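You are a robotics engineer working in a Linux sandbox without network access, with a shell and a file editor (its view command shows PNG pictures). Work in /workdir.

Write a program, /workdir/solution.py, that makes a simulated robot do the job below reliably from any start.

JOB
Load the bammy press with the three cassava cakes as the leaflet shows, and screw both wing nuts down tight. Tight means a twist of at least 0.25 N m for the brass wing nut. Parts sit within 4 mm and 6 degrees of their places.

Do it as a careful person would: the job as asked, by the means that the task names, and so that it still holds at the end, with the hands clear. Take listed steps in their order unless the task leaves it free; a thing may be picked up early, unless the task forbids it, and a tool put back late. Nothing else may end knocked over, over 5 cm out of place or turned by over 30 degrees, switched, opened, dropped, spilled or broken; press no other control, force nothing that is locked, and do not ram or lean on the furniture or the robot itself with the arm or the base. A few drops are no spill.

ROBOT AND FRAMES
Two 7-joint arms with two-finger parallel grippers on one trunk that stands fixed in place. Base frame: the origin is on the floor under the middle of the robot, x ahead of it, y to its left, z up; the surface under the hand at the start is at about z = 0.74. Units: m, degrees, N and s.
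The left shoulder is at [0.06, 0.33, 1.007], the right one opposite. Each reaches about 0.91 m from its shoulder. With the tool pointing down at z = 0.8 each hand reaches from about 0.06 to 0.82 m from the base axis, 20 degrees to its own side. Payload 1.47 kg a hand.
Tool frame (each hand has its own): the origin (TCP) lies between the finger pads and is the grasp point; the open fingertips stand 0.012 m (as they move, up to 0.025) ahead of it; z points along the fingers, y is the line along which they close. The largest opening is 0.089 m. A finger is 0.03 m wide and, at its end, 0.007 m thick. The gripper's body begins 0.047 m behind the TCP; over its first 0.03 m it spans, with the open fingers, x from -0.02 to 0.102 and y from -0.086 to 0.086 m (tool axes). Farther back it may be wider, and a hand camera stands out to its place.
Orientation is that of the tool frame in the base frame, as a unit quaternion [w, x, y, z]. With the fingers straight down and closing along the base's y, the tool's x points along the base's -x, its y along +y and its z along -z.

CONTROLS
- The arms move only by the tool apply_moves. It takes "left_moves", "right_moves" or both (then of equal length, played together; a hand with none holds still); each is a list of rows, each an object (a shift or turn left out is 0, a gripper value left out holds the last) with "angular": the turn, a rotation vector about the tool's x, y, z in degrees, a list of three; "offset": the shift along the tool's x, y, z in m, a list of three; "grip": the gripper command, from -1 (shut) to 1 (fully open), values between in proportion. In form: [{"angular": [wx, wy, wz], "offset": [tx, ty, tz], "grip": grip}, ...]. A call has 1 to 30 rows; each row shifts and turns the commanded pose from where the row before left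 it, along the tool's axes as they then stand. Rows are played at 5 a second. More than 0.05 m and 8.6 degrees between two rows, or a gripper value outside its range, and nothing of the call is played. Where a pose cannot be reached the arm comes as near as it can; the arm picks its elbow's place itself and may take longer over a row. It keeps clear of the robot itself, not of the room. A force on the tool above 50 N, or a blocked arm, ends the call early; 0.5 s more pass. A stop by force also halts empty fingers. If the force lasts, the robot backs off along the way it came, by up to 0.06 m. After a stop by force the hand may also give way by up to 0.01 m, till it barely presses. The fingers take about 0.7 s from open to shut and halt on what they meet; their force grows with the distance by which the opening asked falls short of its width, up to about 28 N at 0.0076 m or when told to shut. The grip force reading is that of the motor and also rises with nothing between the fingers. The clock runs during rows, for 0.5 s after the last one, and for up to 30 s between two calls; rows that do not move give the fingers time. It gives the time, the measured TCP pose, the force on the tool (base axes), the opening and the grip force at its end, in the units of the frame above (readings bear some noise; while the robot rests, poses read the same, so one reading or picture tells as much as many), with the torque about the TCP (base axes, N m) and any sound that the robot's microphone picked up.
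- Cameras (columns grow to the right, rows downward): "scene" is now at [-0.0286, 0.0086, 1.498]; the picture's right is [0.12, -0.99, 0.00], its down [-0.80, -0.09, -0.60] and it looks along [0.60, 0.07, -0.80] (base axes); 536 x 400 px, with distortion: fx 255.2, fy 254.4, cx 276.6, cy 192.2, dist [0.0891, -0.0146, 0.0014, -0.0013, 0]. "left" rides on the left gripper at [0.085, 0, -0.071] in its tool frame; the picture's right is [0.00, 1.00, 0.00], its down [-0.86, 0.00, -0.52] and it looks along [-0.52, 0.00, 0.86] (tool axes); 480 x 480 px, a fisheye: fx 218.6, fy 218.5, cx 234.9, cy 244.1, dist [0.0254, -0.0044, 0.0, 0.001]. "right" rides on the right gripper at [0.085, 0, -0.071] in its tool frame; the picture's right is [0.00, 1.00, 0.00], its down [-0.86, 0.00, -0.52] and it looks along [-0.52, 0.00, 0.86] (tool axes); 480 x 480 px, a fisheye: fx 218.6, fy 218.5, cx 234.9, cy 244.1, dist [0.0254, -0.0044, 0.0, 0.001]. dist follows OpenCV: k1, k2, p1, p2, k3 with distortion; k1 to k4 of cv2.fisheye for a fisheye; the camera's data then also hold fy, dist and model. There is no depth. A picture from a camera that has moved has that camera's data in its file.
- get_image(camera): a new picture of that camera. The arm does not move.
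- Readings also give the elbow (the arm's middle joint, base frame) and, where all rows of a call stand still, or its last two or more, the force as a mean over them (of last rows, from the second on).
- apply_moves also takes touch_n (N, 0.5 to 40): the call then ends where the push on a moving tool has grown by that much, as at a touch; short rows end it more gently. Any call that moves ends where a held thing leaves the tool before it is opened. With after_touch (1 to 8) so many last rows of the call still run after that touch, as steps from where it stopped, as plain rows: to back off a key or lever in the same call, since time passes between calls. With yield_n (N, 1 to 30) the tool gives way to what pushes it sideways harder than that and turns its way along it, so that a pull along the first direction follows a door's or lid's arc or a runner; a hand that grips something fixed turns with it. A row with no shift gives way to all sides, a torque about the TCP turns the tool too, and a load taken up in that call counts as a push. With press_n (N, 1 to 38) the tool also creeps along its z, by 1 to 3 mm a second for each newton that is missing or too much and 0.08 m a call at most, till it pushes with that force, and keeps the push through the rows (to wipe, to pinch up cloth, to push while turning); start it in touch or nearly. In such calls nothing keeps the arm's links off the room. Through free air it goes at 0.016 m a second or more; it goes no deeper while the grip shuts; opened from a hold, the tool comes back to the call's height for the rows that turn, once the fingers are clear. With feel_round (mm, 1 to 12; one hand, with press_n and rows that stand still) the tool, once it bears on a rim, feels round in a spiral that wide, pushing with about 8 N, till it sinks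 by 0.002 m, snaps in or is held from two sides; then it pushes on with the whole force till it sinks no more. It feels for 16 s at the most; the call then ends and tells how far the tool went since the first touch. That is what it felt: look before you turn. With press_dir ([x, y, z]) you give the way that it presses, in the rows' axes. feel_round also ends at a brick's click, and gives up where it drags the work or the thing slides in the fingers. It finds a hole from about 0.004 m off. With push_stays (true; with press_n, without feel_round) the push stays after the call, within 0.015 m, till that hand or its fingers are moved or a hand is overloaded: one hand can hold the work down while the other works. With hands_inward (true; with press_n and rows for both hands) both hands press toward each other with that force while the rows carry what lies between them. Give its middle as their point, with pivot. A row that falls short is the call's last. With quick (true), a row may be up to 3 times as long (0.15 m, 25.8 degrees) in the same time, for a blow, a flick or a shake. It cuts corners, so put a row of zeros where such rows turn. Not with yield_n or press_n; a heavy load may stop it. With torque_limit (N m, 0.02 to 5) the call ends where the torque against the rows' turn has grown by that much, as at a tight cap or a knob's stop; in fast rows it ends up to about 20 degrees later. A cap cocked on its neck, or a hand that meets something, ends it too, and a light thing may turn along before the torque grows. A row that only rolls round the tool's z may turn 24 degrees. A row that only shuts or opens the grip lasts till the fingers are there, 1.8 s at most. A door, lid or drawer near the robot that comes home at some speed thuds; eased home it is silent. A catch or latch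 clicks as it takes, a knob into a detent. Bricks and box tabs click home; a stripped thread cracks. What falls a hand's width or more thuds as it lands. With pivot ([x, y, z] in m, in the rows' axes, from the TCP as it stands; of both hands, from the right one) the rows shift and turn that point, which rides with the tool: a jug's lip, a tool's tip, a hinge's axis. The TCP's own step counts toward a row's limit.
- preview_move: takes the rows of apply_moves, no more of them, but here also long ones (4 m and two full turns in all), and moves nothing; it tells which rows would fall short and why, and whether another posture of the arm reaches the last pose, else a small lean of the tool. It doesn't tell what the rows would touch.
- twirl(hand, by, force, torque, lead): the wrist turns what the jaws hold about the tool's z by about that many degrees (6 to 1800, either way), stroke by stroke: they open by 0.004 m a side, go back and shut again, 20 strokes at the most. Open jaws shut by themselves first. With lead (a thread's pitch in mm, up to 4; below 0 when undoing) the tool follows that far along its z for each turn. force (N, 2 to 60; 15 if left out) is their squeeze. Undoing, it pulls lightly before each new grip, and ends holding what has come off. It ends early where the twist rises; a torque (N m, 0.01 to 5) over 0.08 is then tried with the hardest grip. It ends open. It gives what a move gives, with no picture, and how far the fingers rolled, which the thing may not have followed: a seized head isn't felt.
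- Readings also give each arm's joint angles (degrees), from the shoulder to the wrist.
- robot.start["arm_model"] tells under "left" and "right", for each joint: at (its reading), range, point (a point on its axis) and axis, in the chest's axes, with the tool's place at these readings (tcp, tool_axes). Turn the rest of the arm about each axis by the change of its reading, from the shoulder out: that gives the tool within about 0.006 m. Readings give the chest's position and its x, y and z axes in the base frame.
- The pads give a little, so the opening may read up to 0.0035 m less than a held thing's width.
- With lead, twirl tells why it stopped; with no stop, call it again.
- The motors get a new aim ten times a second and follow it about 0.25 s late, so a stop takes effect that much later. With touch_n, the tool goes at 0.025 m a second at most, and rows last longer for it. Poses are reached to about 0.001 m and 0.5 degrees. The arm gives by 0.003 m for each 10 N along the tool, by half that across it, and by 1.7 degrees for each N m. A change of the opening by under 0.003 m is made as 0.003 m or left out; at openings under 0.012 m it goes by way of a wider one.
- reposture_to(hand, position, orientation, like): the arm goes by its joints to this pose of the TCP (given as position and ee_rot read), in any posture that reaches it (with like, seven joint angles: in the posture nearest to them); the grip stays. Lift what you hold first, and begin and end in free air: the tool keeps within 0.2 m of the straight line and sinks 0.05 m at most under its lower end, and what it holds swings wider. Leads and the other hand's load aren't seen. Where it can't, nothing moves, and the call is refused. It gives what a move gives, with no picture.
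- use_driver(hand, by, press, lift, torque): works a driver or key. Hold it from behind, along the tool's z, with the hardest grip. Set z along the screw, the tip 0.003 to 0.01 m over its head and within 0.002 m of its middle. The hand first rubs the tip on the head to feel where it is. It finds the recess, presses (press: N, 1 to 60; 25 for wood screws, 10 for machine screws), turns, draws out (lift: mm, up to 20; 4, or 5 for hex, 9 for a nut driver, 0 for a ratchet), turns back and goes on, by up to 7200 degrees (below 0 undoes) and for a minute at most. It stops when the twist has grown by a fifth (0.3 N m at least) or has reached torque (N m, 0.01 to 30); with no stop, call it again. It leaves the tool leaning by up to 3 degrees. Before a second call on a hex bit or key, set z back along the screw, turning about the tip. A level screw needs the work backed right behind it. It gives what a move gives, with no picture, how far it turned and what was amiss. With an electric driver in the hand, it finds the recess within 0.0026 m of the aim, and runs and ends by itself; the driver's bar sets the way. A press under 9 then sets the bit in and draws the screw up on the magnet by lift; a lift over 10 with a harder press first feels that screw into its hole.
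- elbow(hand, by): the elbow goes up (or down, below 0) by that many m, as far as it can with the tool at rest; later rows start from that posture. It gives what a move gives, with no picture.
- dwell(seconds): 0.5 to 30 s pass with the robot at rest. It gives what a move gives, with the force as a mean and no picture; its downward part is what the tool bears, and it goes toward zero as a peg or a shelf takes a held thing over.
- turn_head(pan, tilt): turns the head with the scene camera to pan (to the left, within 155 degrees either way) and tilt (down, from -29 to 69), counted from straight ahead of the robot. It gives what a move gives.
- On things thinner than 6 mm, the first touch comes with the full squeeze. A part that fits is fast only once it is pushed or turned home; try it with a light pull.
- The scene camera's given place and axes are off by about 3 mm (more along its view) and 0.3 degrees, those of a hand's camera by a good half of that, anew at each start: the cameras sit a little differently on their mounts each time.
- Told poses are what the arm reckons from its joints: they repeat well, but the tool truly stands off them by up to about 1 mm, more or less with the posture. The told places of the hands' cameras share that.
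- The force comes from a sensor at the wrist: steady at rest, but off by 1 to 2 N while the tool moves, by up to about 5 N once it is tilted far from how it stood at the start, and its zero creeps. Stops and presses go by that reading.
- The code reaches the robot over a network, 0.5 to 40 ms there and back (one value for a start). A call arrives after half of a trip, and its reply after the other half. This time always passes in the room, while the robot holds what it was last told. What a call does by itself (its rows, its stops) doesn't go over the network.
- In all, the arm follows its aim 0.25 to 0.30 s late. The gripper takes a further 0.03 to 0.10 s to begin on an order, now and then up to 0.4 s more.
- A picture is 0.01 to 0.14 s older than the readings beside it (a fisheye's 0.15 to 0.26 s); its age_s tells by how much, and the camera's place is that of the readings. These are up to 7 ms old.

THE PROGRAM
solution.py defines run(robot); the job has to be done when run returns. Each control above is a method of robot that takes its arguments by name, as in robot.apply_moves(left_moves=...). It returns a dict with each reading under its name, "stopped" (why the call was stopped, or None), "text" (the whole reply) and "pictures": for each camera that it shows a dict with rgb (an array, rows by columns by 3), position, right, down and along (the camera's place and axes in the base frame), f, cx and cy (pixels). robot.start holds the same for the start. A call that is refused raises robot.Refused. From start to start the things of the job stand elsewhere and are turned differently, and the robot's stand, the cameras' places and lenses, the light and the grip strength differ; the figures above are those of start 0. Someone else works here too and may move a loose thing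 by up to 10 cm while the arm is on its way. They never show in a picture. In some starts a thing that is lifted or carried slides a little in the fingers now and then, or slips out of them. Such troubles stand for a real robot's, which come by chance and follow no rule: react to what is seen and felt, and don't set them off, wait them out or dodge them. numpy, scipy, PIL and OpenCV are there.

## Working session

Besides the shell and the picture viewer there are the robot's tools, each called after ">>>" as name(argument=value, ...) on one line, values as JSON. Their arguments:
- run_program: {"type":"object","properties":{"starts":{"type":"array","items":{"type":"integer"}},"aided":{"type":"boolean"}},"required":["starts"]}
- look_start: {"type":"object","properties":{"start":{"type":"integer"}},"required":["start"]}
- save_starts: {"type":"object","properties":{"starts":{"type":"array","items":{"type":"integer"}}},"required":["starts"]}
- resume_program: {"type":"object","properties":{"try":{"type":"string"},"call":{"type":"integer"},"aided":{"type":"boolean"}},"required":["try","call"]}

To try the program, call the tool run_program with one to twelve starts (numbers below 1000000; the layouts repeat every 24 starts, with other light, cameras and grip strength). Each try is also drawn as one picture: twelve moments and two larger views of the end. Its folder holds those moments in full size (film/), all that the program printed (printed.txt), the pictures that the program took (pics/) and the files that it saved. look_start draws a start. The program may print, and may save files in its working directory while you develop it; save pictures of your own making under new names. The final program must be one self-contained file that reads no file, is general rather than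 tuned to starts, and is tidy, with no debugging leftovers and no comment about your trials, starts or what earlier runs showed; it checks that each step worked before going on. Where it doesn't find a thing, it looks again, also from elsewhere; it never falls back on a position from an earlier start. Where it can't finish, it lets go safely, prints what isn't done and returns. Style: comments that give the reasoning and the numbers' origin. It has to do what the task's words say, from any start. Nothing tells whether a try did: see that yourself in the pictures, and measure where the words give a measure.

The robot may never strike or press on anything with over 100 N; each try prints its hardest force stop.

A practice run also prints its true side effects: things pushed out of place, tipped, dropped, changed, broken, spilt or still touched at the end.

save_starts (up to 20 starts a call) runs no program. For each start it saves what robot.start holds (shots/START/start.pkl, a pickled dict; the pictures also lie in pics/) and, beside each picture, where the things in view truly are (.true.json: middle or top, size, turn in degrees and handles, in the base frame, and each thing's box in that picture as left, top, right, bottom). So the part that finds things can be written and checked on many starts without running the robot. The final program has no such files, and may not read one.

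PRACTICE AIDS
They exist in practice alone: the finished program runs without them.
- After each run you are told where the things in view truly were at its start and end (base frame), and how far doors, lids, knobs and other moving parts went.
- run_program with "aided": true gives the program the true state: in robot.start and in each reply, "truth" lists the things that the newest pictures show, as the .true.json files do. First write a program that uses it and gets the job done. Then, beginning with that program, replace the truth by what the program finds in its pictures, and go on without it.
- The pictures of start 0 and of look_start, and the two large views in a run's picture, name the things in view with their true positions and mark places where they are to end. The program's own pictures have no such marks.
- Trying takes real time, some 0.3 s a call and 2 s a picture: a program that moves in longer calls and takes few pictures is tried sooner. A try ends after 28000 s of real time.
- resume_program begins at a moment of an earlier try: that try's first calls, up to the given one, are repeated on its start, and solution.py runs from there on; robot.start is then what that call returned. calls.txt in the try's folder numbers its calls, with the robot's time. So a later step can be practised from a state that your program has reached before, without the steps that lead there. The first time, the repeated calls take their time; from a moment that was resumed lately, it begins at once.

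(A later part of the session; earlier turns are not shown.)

View /workdir/v/a.png

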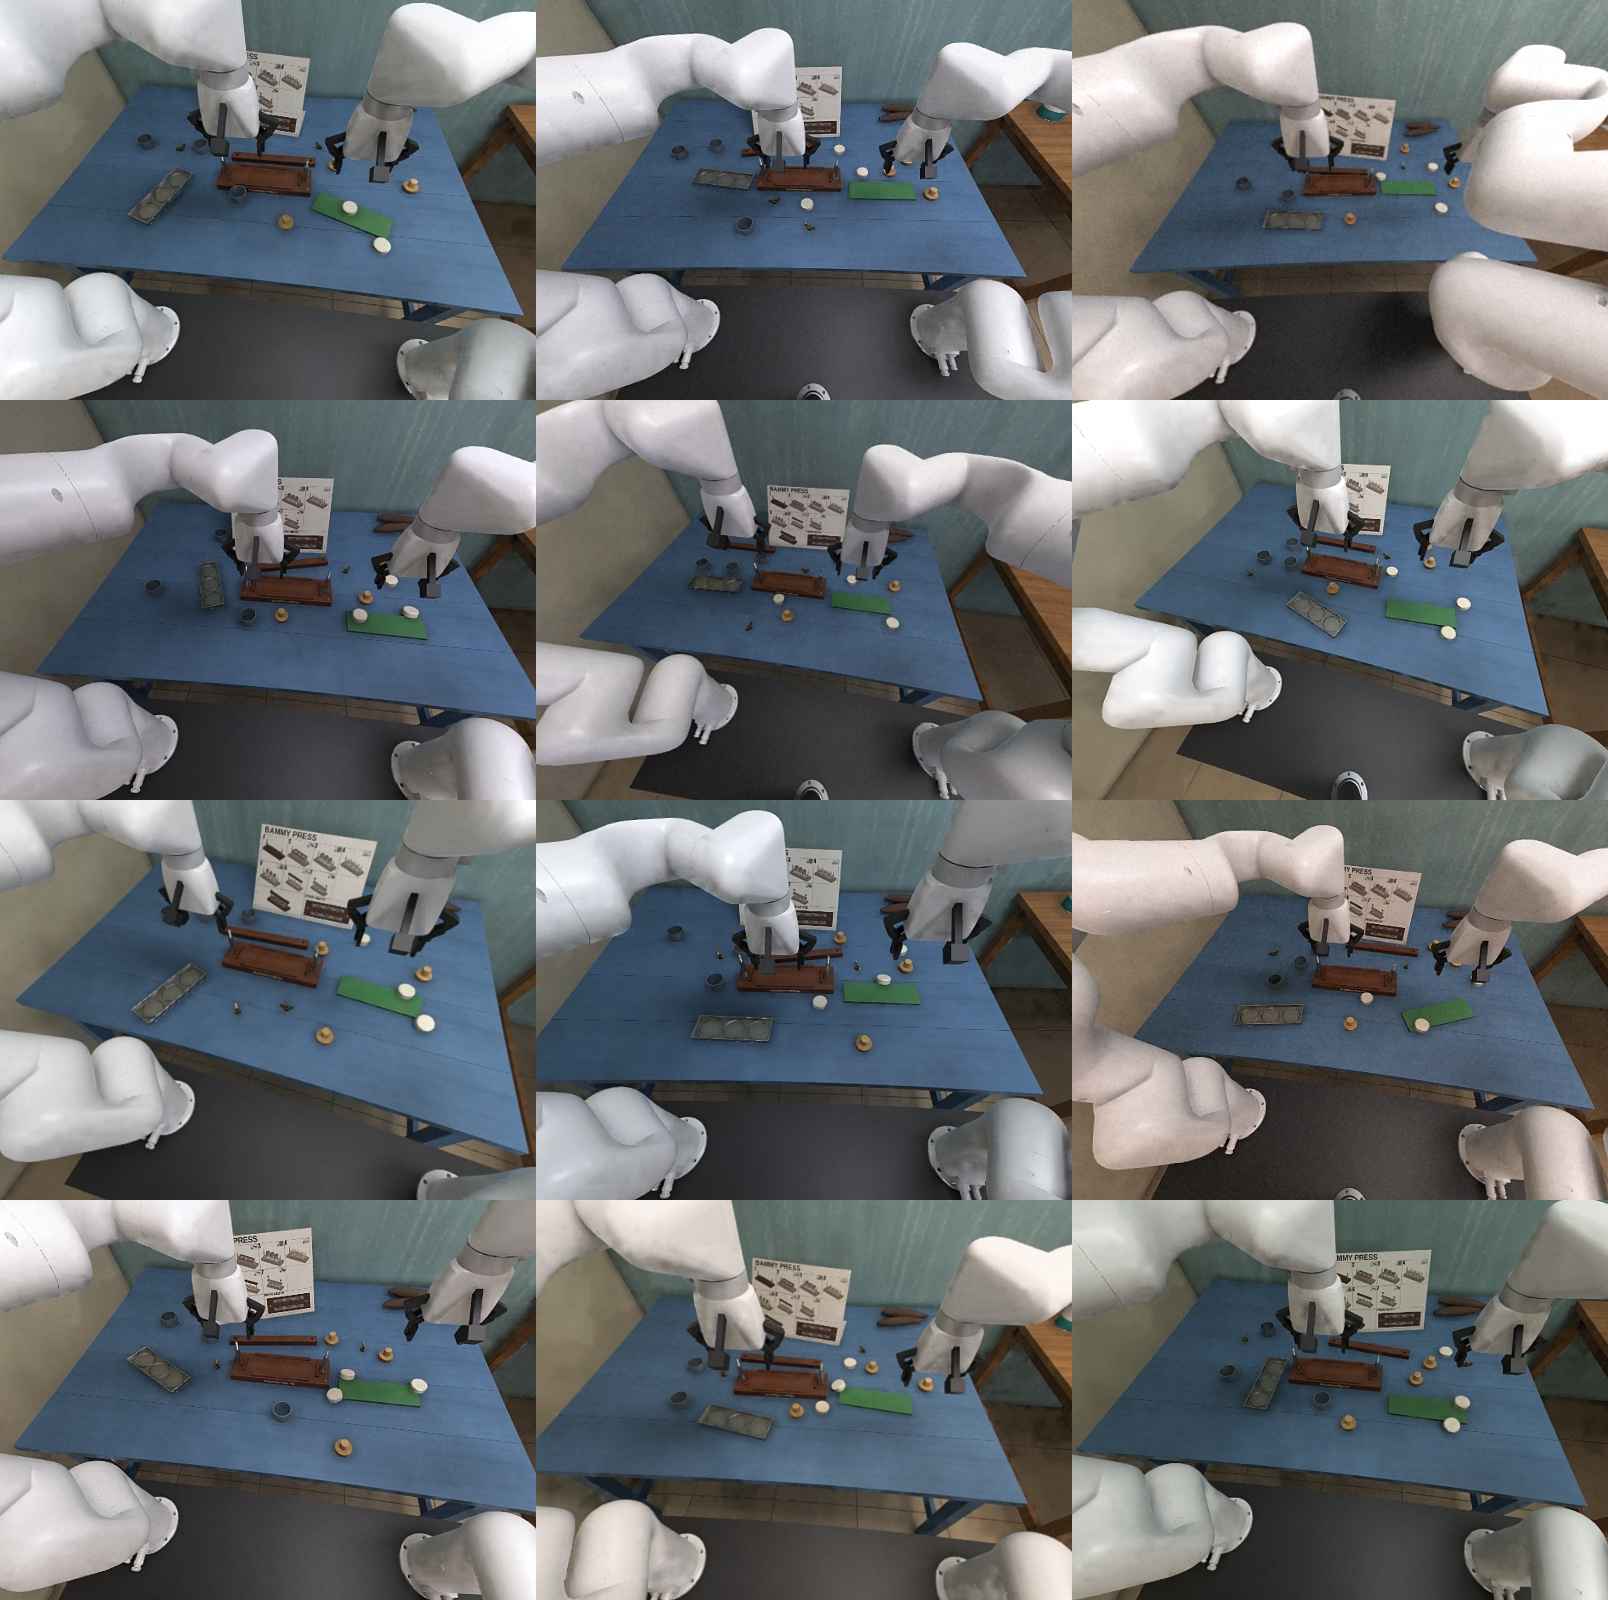

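View /workdir/v/b.png

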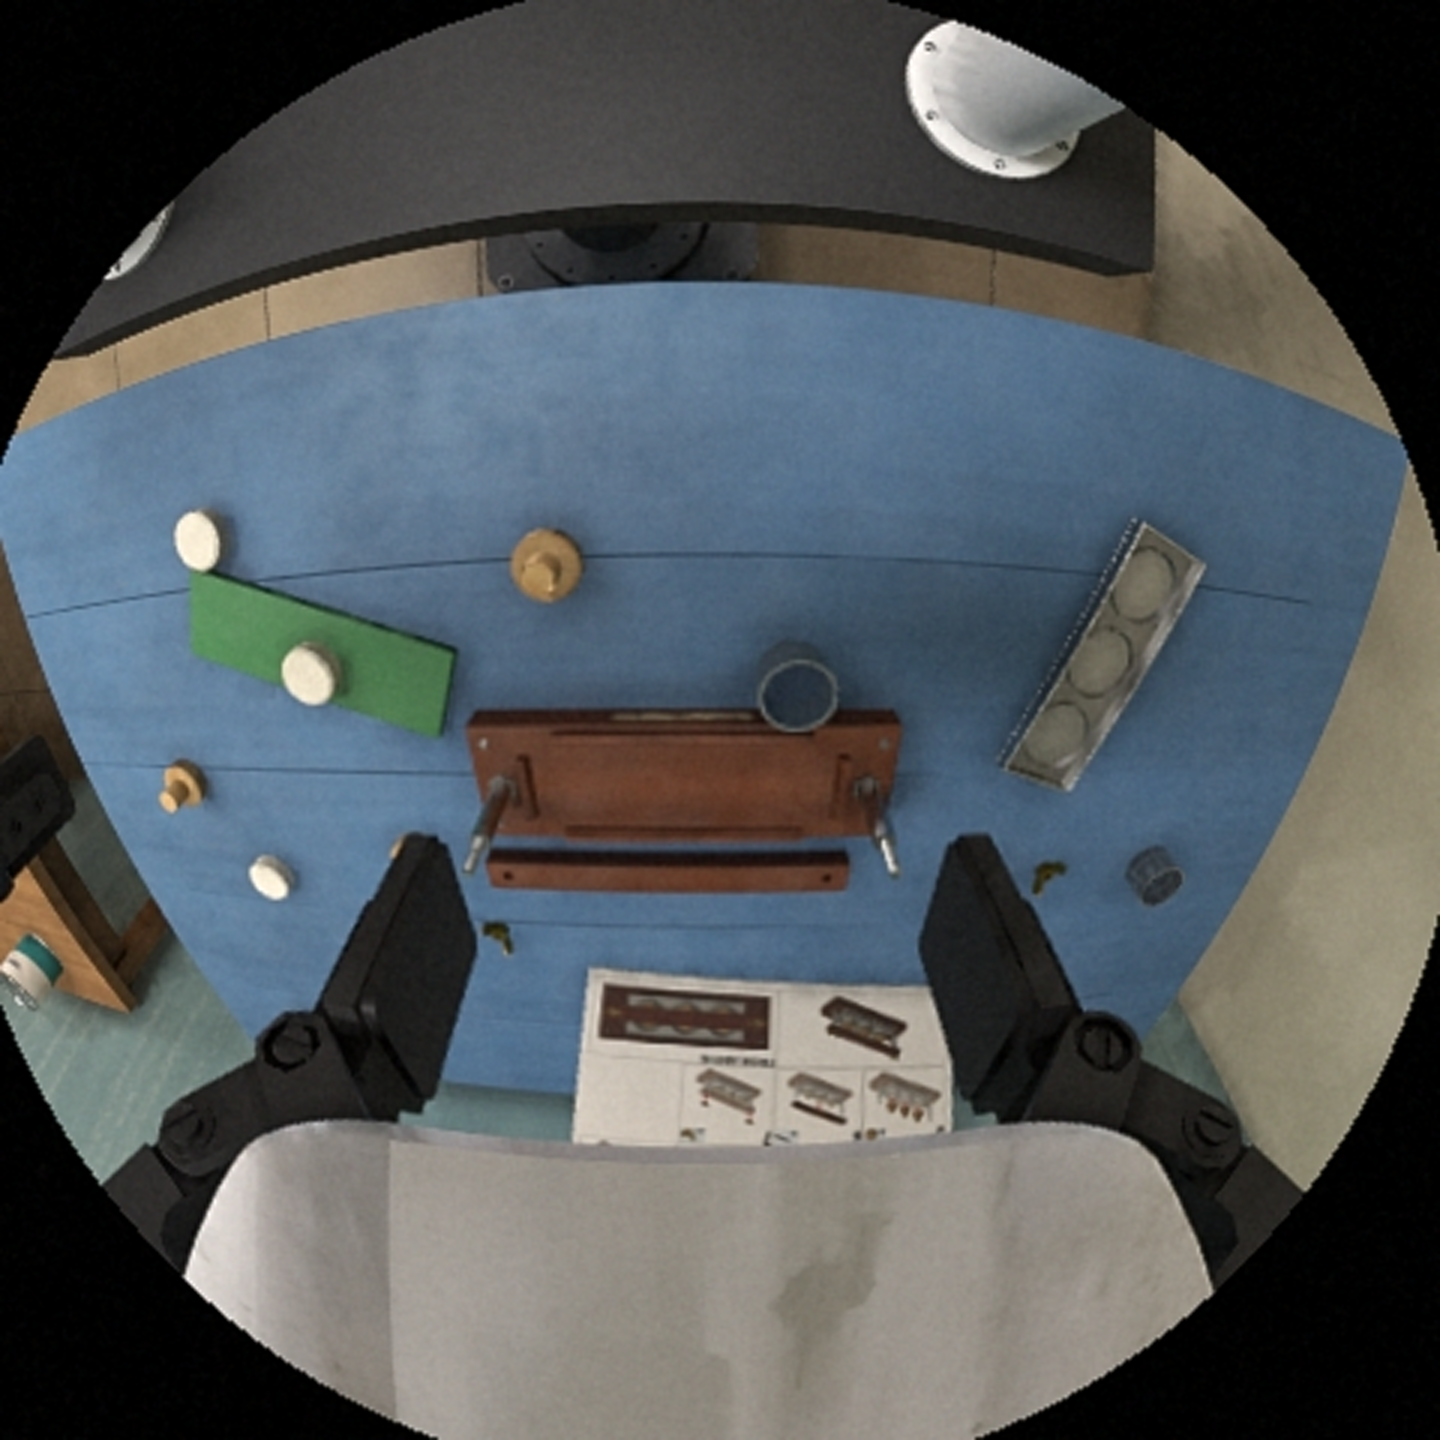

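```bash
cd /workdir; python3 -c "import matplotlib; print(matplotlib.__version__)"; cat > t_layout.py <<'E'
import json,pickle,glob,numpy as np,cv2
def truth(s):
    T={}
    for c in ['scene','left','right']:
        for t in json.load(open(f'shots/{s}/pics/000_{c}.true.json'))['things']:
            T[(t['name'],tuple(t['centre']))]=t
    return [T[k] for k in sorted(T)]
if __name__=='__main__':
  ims=[]
  col={'drip pan':(128,128,128),'pierced ring':(255,100,0),'cassava cake':(0,200,200),'wooden plunger':(0,120,200),'press bar':(0,0,150),'brass wing nut':(200,0,200),'cassava board':(0,150,0)}
  R={}
  for s in range(24):
    im=np.full((260,400,3),255,np.uint8)
    P=lambda x,y:(int((0.85-y)*270),int((1.1-x)*270))
    T=truth(s)
    if len(T)!=14: print(s,len(T),[t['name'] for t in T])
    for t in T:
        x,y,z=t['centre']; a=np.radians(t['yaw']); R.setdefault(t['name'],[]).append([x,y,z,t['tilt']])
        if t['name'] in('pierced ring','cassava cake','wooden plunger'): cv2.circle(im,P(x,y),int(t['size'][0]/2*270),col[t['name']],-1 if t['tilt']==0 else 2)
        else:
            u=np.array([np.cos(a),np.sin(a)])*t['size'][0]/2; v=np.array([-np.sin(a),np.cos(a)])*t['size'][1]/2
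            c=np.array([x,y]); cv2.polylines(im,[np.array([P(*(c+i*u+j*v)) for i,j in[(1,1),(1,-1),(-1,-1),(-1,1)]])],True,col[t['name']],2)
    for sh in (.33,-.33): cv2.circle(im,P(.06,sh),int(.8*270),(200,200,200),1)
    cv2.putText(im,str(s),(5,20),0,.7,(0,0,0),2); cv2.rectangle(im,(0,0),(399,259),(0,0,0))
    ims.append(im)
  cv2.imwrite('v/a.png',np.vstack([np.hstack(ims[i*4:i*4+4]) for i in range(6)]))
  for k,v in R.items(): print(k,np.min(v,0),np.max(v,0))
E
python3 t_layout.py
```

```text
13 13 ['brass wing nut', 'brass wing nut', 'cassava cake', 'cassava cake', 'cassava cake', 'drip pan', 'pierced ring', 'pierced ring', 'pierced ring', 'press bar', 'wooden plunger', 'wooden plunger', 'wooden plunger']
14 13 ['brass wing nut', 'brass wing nut', 'cassava cake', 'cassava cake', 'cassava cake', 'drip pan', 'pierced ring', 'pierced ring', 'pierced ring', 'press bar', 'wooden plunger', 'wooden plunger', 'wooden plunger']
23 13 ['brass wing nut', 'brass wing nut', 'cassava cake', 'cassava cake', 'cassava cake', 'drip pan', 'pierced ring', 'pierced ring', 'pierced ring', 'press bar', 'wooden plunger', 'wooden plunger', 'wooden plunger']
brass wing nut [ 0.341 -0.377  0.752  0.   ] [0.875 0.605 0.752 0.   ]
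cassava board [ 0.422 -0.331  0.746  0.   ] [ 0.623 -0.115  0.746  0.   ]
cassava cake [ 0.363 -0.577  0.751  0.   ] [ 0.832  0.249  0.763 34.   ]
drip pan [0.352 0.145 0.749 0.   ] [0.599 0.564 0.749 0.   ]
pierced ring [0.359 0.046 0.759 0.   ] [0.903 0.693 0.759 0.   ]
press bar [ 0.684 -0.08   0.751  0.   ] [0.822 0.527 0.751 0.   ]
wooden plunger [ 0.317 -0.535  0.763  0.   ] [0.91  0.228 0.763 0.   ]Traceback (most recent call last):
  File "<string>", line 1, in <module>
    import matplotlib; print(matplotlib.__version__)
    ^^^^^^^^^^^^^^^^^
ModuleNotFoundError: No module named 'matplotlib'
```

View /workdir/v/a.png

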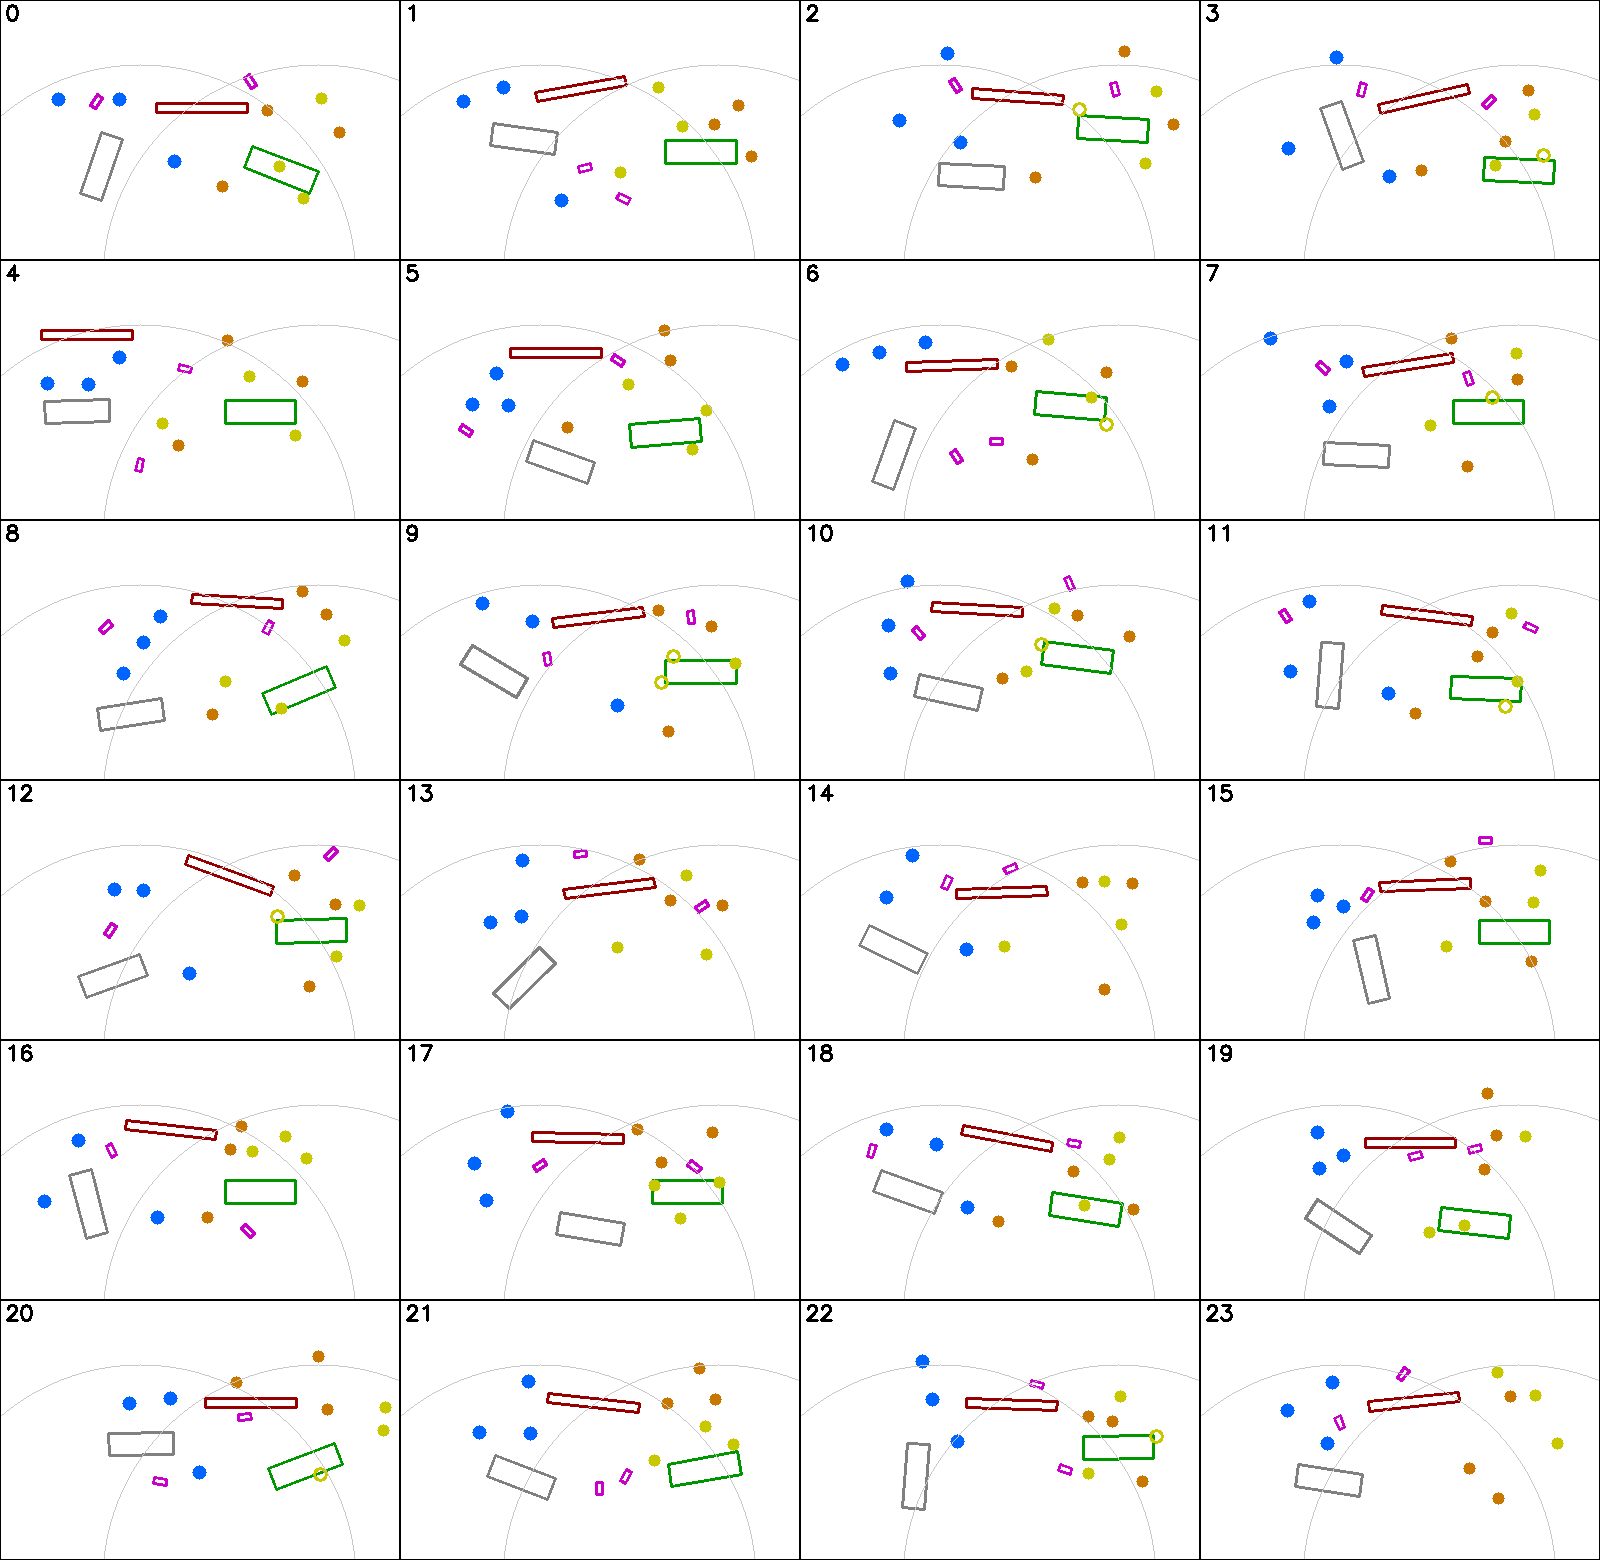

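```bash
cd /workdir; mkdir -p dev; cat > dev/base0.py <<'E'
import numpy as np, cv2, pickle, time
from scipy.spatial.transform import Rotation as Rot
def Rq(q): return Rot.from_quat([q[1],q[2],q[3],q[0]]).as_matrix()
def rv(v): return Rot.from_rotvec(np.radians(v)).as_matrix()
DOWN=np.diag([-1.,1,-1])
class Rb:
    def __init__(s,robot): s.r=robot; s.last=robot.start
    def pose(s,h): return np.array(s.last[h+'_position']),Rq(s.last[h+'_ee_rot'])
    def rows(s,h,p,R,step=.045,ang=8,grip=None):
        p0,R0=s.pose(h); w=Rot.from_matrix(R0.T@R).as_rotvec()
        n=int(max(1,np.ceil(np.linalg.norm(p-p0)/step),np.ceil(np.degrees(np.linalg.norm(w))/ang)))
        out=[];Rc=R0
        for i in range(n):
            r={'offset':(Rc.T@((p-p0)/n)).tolist(),'angular':np.degrees(w/n).tolist()}
            if grip is not None: r['grip']=grip
            out.append(r); Rc=Rc@Rot.from_rotvec(w/n).as_matrix()
        return out
    def go(s,h,p,R,step=.045,ang=8,grip=None,**kw):
        rows=s.rows(h,np.array(p,float),R,step,ang,grip)
        for i in range(0,len(rows),30):
            s.last=s.r.apply_moves(**{h+'_moves':rows[i:i+30]},**kw)
        pp,RR=s.pose(h)
        print('go',h,np.round(p,4),'err',np.round(pp-p,4),round(np.degrees(np.linalg.norm(Rot.from_matrix(R.T@RR).as_rotvec())),2),s.last['stopped'],s.last[h+'_joint angles'],list(s.last.get('pictures',{})))
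        return s.last
E
cat dev/base0.py > solution.py; cat >> solution.py <<'E'
def run(robot):
    b=Rb(robot)
    print(robot.start.get('truth'))
    r=b.go('right',[.35,-.45,1.05],DOWN)
    print(r['text']); print(r.keys())
    b.go('left',[.55,.12,1.05],rv([0,-30,0])@DOWN)
    b.go('left',[.70,.12,0.98],rv([0,-45,0])@DOWN)
    r=robot.get_image(camera='left'); print(r['text'], r.keys())
    b.go('left',[.78,.12,0.93],rv([0,-50,0])@DOWN)
    robot.get_image(camera='left')
    b.go('left',[.80,.2,0.98],rv([0,-50,0])@DOWN)
    robot.get_image(camera='left')
    b.go('left',[.80,.04,0.98],rv([0,-50,0])@DOWN)
    robot.get_image(camera='left')
    b.go('left',[.60,.1,0.95],DOWN)
    robot.get_image(camera='left')
    b.go('left',[.60,.12,0.88],DOWN)
    robot.get_image(camera='left')
    b.go('left',[.50,.47,0.88],DOWN)
    robot.get_image(camera='left')
    b.go('left',[.35,.55,1.05],DOWN)
    robot.get_image(camera='scene')
E
```

```text
(no output)
```

>>> run_program(starts=[0], aided=true)

```text
start 0: the program ran to its end; ended at 20 s after 18 calls; force stops 0; side effects: none; picture: runs/004_start0/film.png
truly, at the start (base frame, m): drip pan middle [0.484, 0.473, 0.749], turned -19.0 degrees; pierced ring middle [0.731, 0.635, 0.759], turned 31.0 degrees; cassava cake middle [0.485, -0.184, 0.763], turned -124.0 degrees; wooden plunger middle [0.41, 0.026, 0.763], turned 43.0 degrees; pierced ring middle [0.731, 0.406, 0.759], turned -16.0 degrees; cassava cake middle [0.363, -0.275, 0.751], turned -43.0 degrees; wooden plunger middle [0.69, -0.141, 0.763], turned 129.0 degrees; pierced ring middle [0.503, 0.205, 0.759], turned 124.0 degrees; cassava cake middle [0.735, -0.341, 0.751], turned 23.0 degrees; wooden plunger middle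 [0.61, -0.407, 0.763], turned -11.0 degrees; press bar middle [0.699, 0.102, 0.751], turned -90.0 degrees; brass wing nut middle [0.723, 0.491, 0.752], turned -34.0 degrees; brass wing nut middle [0.798, -0.079, 0.752], turned -146.0 degrees; cassava board middle [0.471, -0.192, 0.746], turned -111.0 degrees
truly, at the end (base frame, m): drip pan middle [0.484, 0.473, 0.749], turned -19.0 degrees; pierced ring middle [0.731, 0.635, 0.759], turned 31.0 degrees; cassava cake middle [0.485, -0.184, 0.763], turned -124.0 degrees; wooden plunger middle [0.41, 0.026, 0.763], turned 43.0 degrees; pierced ring middle [0.731, 0.406, 0.759], turned -16.0 degrees; cassava cake middle [0.363, -0.275, 0.751], turned -43.0 degrees; wooden plunger middle [0.69, -0.141, 0.763], turned 129.0 degrees; pierced ring middle [0.503, 0.205, 0.759], turned 124.0 degrees; cassava cake middle [0.735, -0.341, 0.751], turned 23.0 degrees; wooden plunger middle [0.61, -0.407, 0.763], turned -11.0 degrees; press bar middle [0.699, 0.102, 0.751], turned -90.0 degrees; brass wing nut middle [0.723, 0.491, 0.752], turned -34.0 degrees; brass wing nut middle [0.798, -0.079, 0.752], turned -146.0 degrees; cassava board middle [0.471, -0.192, 0.746], turned -111.0 degrees
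 0.752]}]
go right [ 0.35 -0.45  1.05] err [-0.0004  0.0004 -0.0001] 0.0 None [47.0, -54.4, -44.0, 130.1, -34.5, 94.1, -165.1] []
t: 3.0
left_position: [0.3682, 0.1332, 1.1208]
left_ee_rot: [0.001, 0.0, 1.0, 0.0]
left_contact_force: [-0.2, 0.0, 0.0]
left_ft_torque: [0.0, -0.03, 0.01]
left_gripper_width: 0.0887
left_grasp_force: 0.0
left_joint angles: [47.6, -21.4, -11.7, 112.4, -4.3, 88.6, -143.2]
left_elbow: [0.0281, 0.3811, 1.2991]
right_position: [0.3496, -0.4496, 1.0499]
right_ee_rot: [0.0, 0.0, 1.0, 0.0]
right_contact_force: [0.0, -0.3, 0.3]
right_ft_torque: [0.05, 0.0, 0.0]
right_gripper_width: 0.0887
right_grasp_force: 0.1
right_joint angles: [47.0, -54.4, -44.0, 130.1, -34.5, 94.1, -165.1]
right_elbow: [-0.061, -0.513, 1.2079]
right joints allow a turn about the tool's z of: [360.0, -60.0]
chest position: [0.0001, 0.0001, 1.007]
chest axes: [[1.0, 0.0, 0.0], [0.0, 1.0, 0.0], [0.0, 0.0, 1.0]]
head pan, tilt: [6.7, 53.2]
dict_keys(['stopped', 'text', 't', 'left_position', 'left_ee_rot', 'left_contact_force', 'left_ft_torque', 'left_gripper_width', 'left_grasp_force', 'left_joint angles', 'left_elbow', 'right_position', 'right_ee_rot', 'right_contact_force', 'right_ft_torque', 'right_gripper_width', 'right_grasp_force', 'right_joint angles', 'right_elbow', "right joints allow a turn about the tool's z of", 'chest position', 'chest axes', 'head pan, tilt', 'truth', 'pictures'])
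go left [0.55 0.12 1.05] err [-0.0001  0.0004 -0.0003] 0.23 None [41.4, -8.3, -13.6, 122.0, -23.3, 41.4, -138.4] []
go left [0.7  0.12 0.98] err [-0.0003  0.0001  0.0008] 0.27 None [36.3, 18.7, -19.9, 109.6, -38.2, 12.7, -125.6] []
taken dict_keys(['stopped', 'text', 'taken', 'truth', 'pictures'])
go left [0.78 0.12 0.93] err [ 0.0003 -0.0003  0.0005] 0.23 None [34.2, 37.6, -23.9, 94.5, -35.9, 2.9, -123.8] []
go left [0.8  0.2  0.98] err [0.0003 0.001  0.0002] 0.2 None [15.4, 31.4, -8.8, 94.5, -32.6, 5.6, -138.9] []
go left [0.8  0.04 0.98] err [ 0.0009  0.0003 -0.0002] 0.17 None [33.0, 41.6, -14.5, 77.0, -32.9, 18.9, -126.7] []
go left [0.6  0.1  0.95] err [-0.0012 -0.0014  0.0009] 0.34 None [16.8, 23.7, 8.0, 88.5, -3.6, 68.3, -154.4] []
go left [0.6  0.12 0.88] err [ 0.0013 -0.0003  0.0003] 0.26 None [16.9, 25.8, 5.0, 97.3, -2.5, 56.9, -157.1] []
go left [0.5  0.47 0.88] err [-0.0002 -0.0007  0.    ] 0.49 None [-93.6, 25.0, 80.7, 124.9, -30.3, 54.9, -175.7] []
go left [0.35 0.55 1.05] err [ 0.0002 -0.001   0.0008] 0.58 None [-131.8, 56.4, 126.6, 121.5, -42.9, 97.9, -175.3] []
```

```bash
cd /workdir; ls runs/004_start0 runs/004_start0/pics; cat runs/004_start0/calls.txt | cut -c1-200; python3 -c "
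import cv2,numpy as np,glob
f=sorted(glob.glob('runs/004_start0/pics/*left.png'))
print(f)
ims=[cv2.resize(cv2.imread(x)[::-1,::-1],None,fx=1.6,fy=1.6,interpolation=cv2.INTER_CUBIC) for x in f[-7:-3]]
cv2.imwrite('v/a.png',np.vstack([np.hstack(ims[:2]),np.hstack(ims[2:4])]))
"
```

```text
runs/004_start0:
calls.txt
film
film.png
pics
printed.txt
solution.py

runs/004_start0/pics:
000_left.json
000_left.png
000_right.json
000_right.png
000_scene.json
000_scene.png
005_left.json
005_left.png
007_left.json
007_left.png
009_left.json
009_left.png
011_left.json
011_left.png
014_left.json
014_left.png
016_left.json
016_left.png
018_left.json
018_left.png
021_scene.json
021_scene.png
1 3.0 s apply_moves
2 4.5 s apply_moves
3 6.0 s apply_moves
4 6.1 s get_image
5 7.4 s apply_moves
6 7.4 s get_image
7 8.7 s apply_moves
8 8.7 s get_image
9 10.8 s apply_moves
10 10.9 s get_image
11 13.6 s apply_moves
12 13.6 s get_image
13 14.6 s apply_moves
14 14.6 s get_image
15 17.1 s apply_moves
16 17.1 s get_image
17 19.7 s apply_moves
18 19.7 s get_image
['runs/004_start0/pics/000_left.png', 'runs/004_start0/pics/005_left.png', 'runs/004_start0/pics/007_left.png', 'runs/004_start0/pics/009_left.png', 'runs/004_start0/pics/011_left.png', 'runs/004_start0/pics/014_left.png', 'runs/004_start0/pics/016_left.png', 'runs/004_start0/pics/018_left.png']
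```

View /workdir/v/a.png

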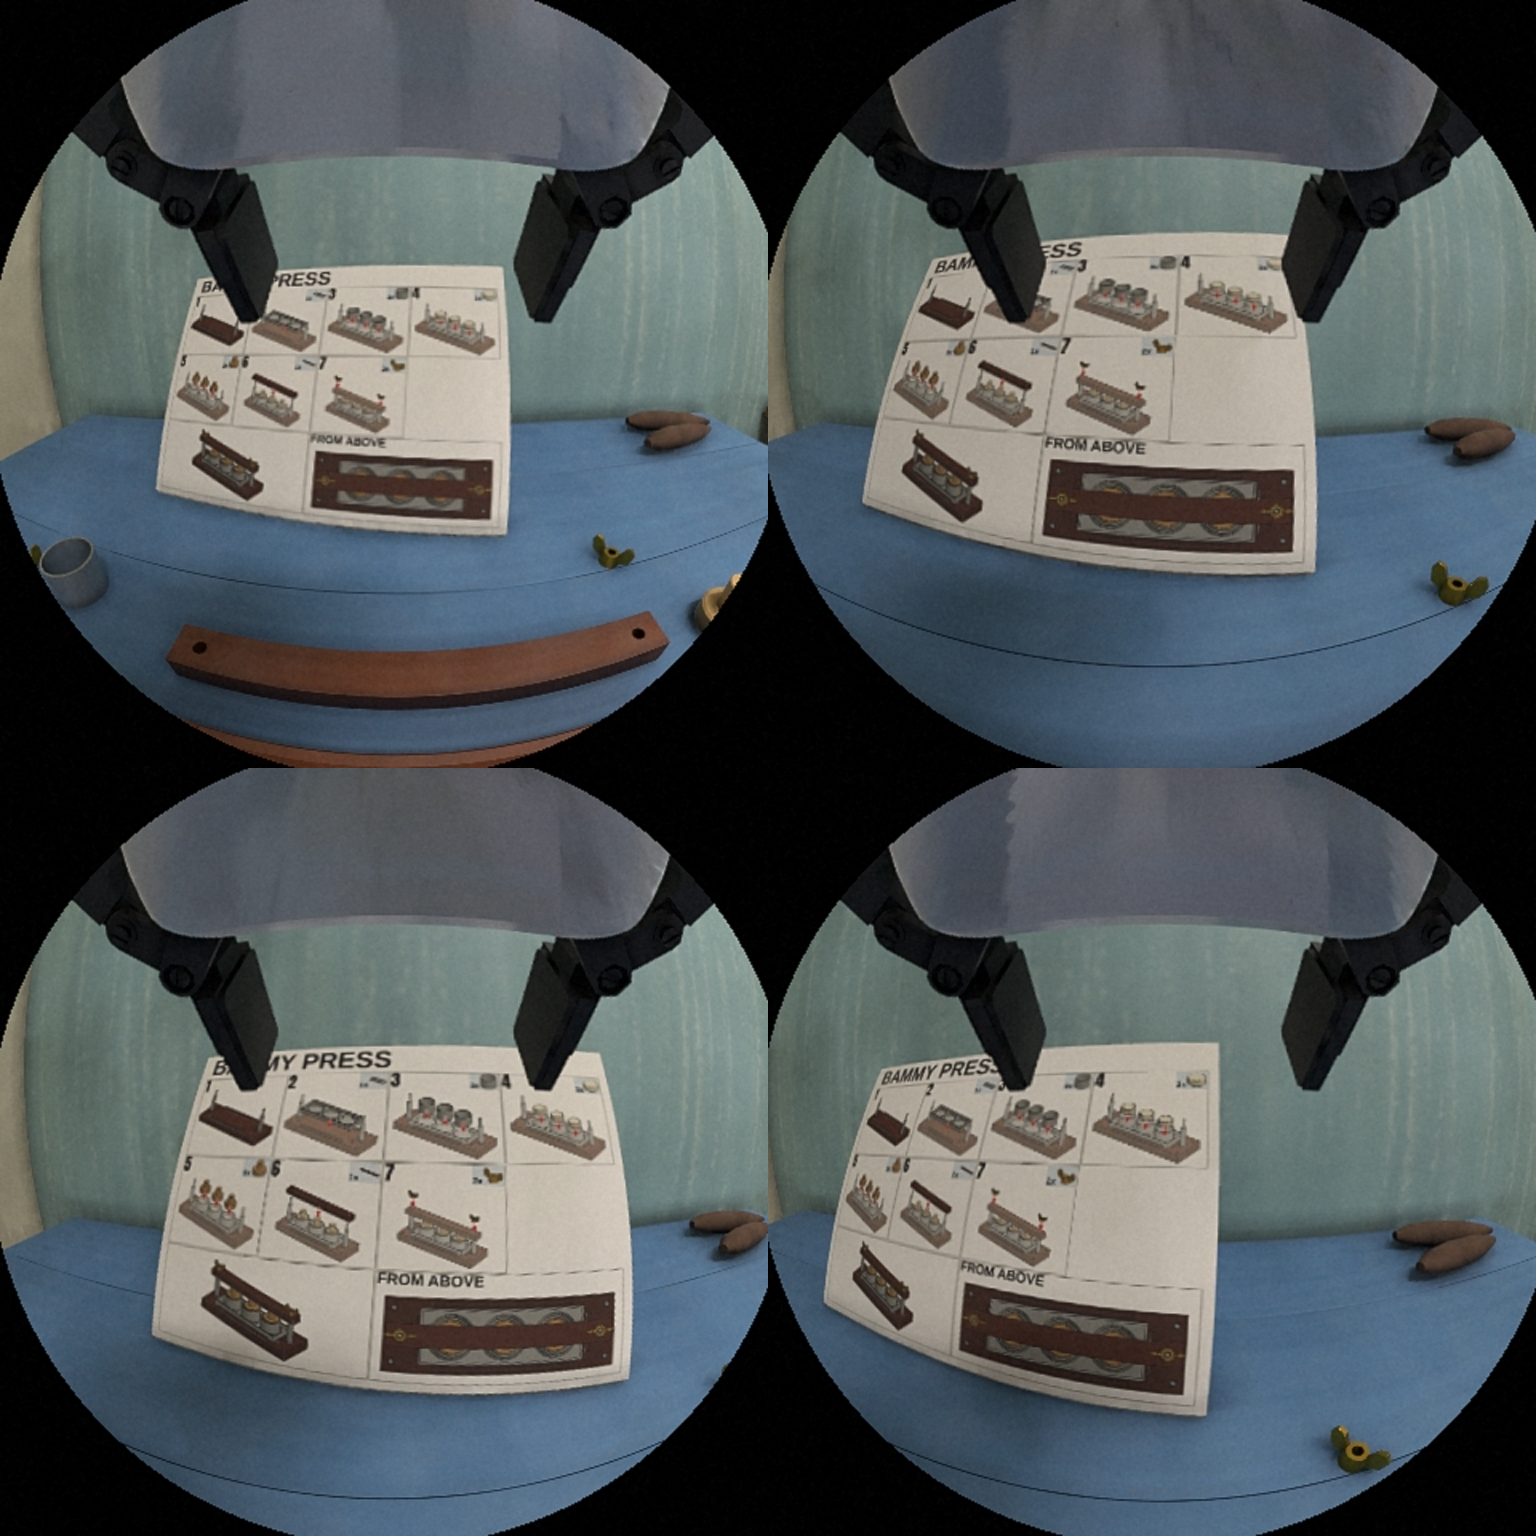

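```bash
cd /workdir; python3 -c "
import cv2,numpy as np,glob
a=cv2.imread('runs/004_start0/pics/009_left.png')[::-1,::-1][165:400,90:405]
cv2.imwrite('v/a.png',cv2.resize(a,None,fx=4.5,fy=4.5,interpolation=cv2.INTER_CUBIC))
ims=[cv2.resize(cv2.imread('runs/004_start0/pics/%s_left.png'%x)[::-1,::-1][180:460],None,fx=3,fy=3,interpolation=cv2.INTER_CUBIC) for x in ['016','018']]
cv2.imwrite('v/b.png',np.vstack(ims))
"
```

```text
(no output)
```

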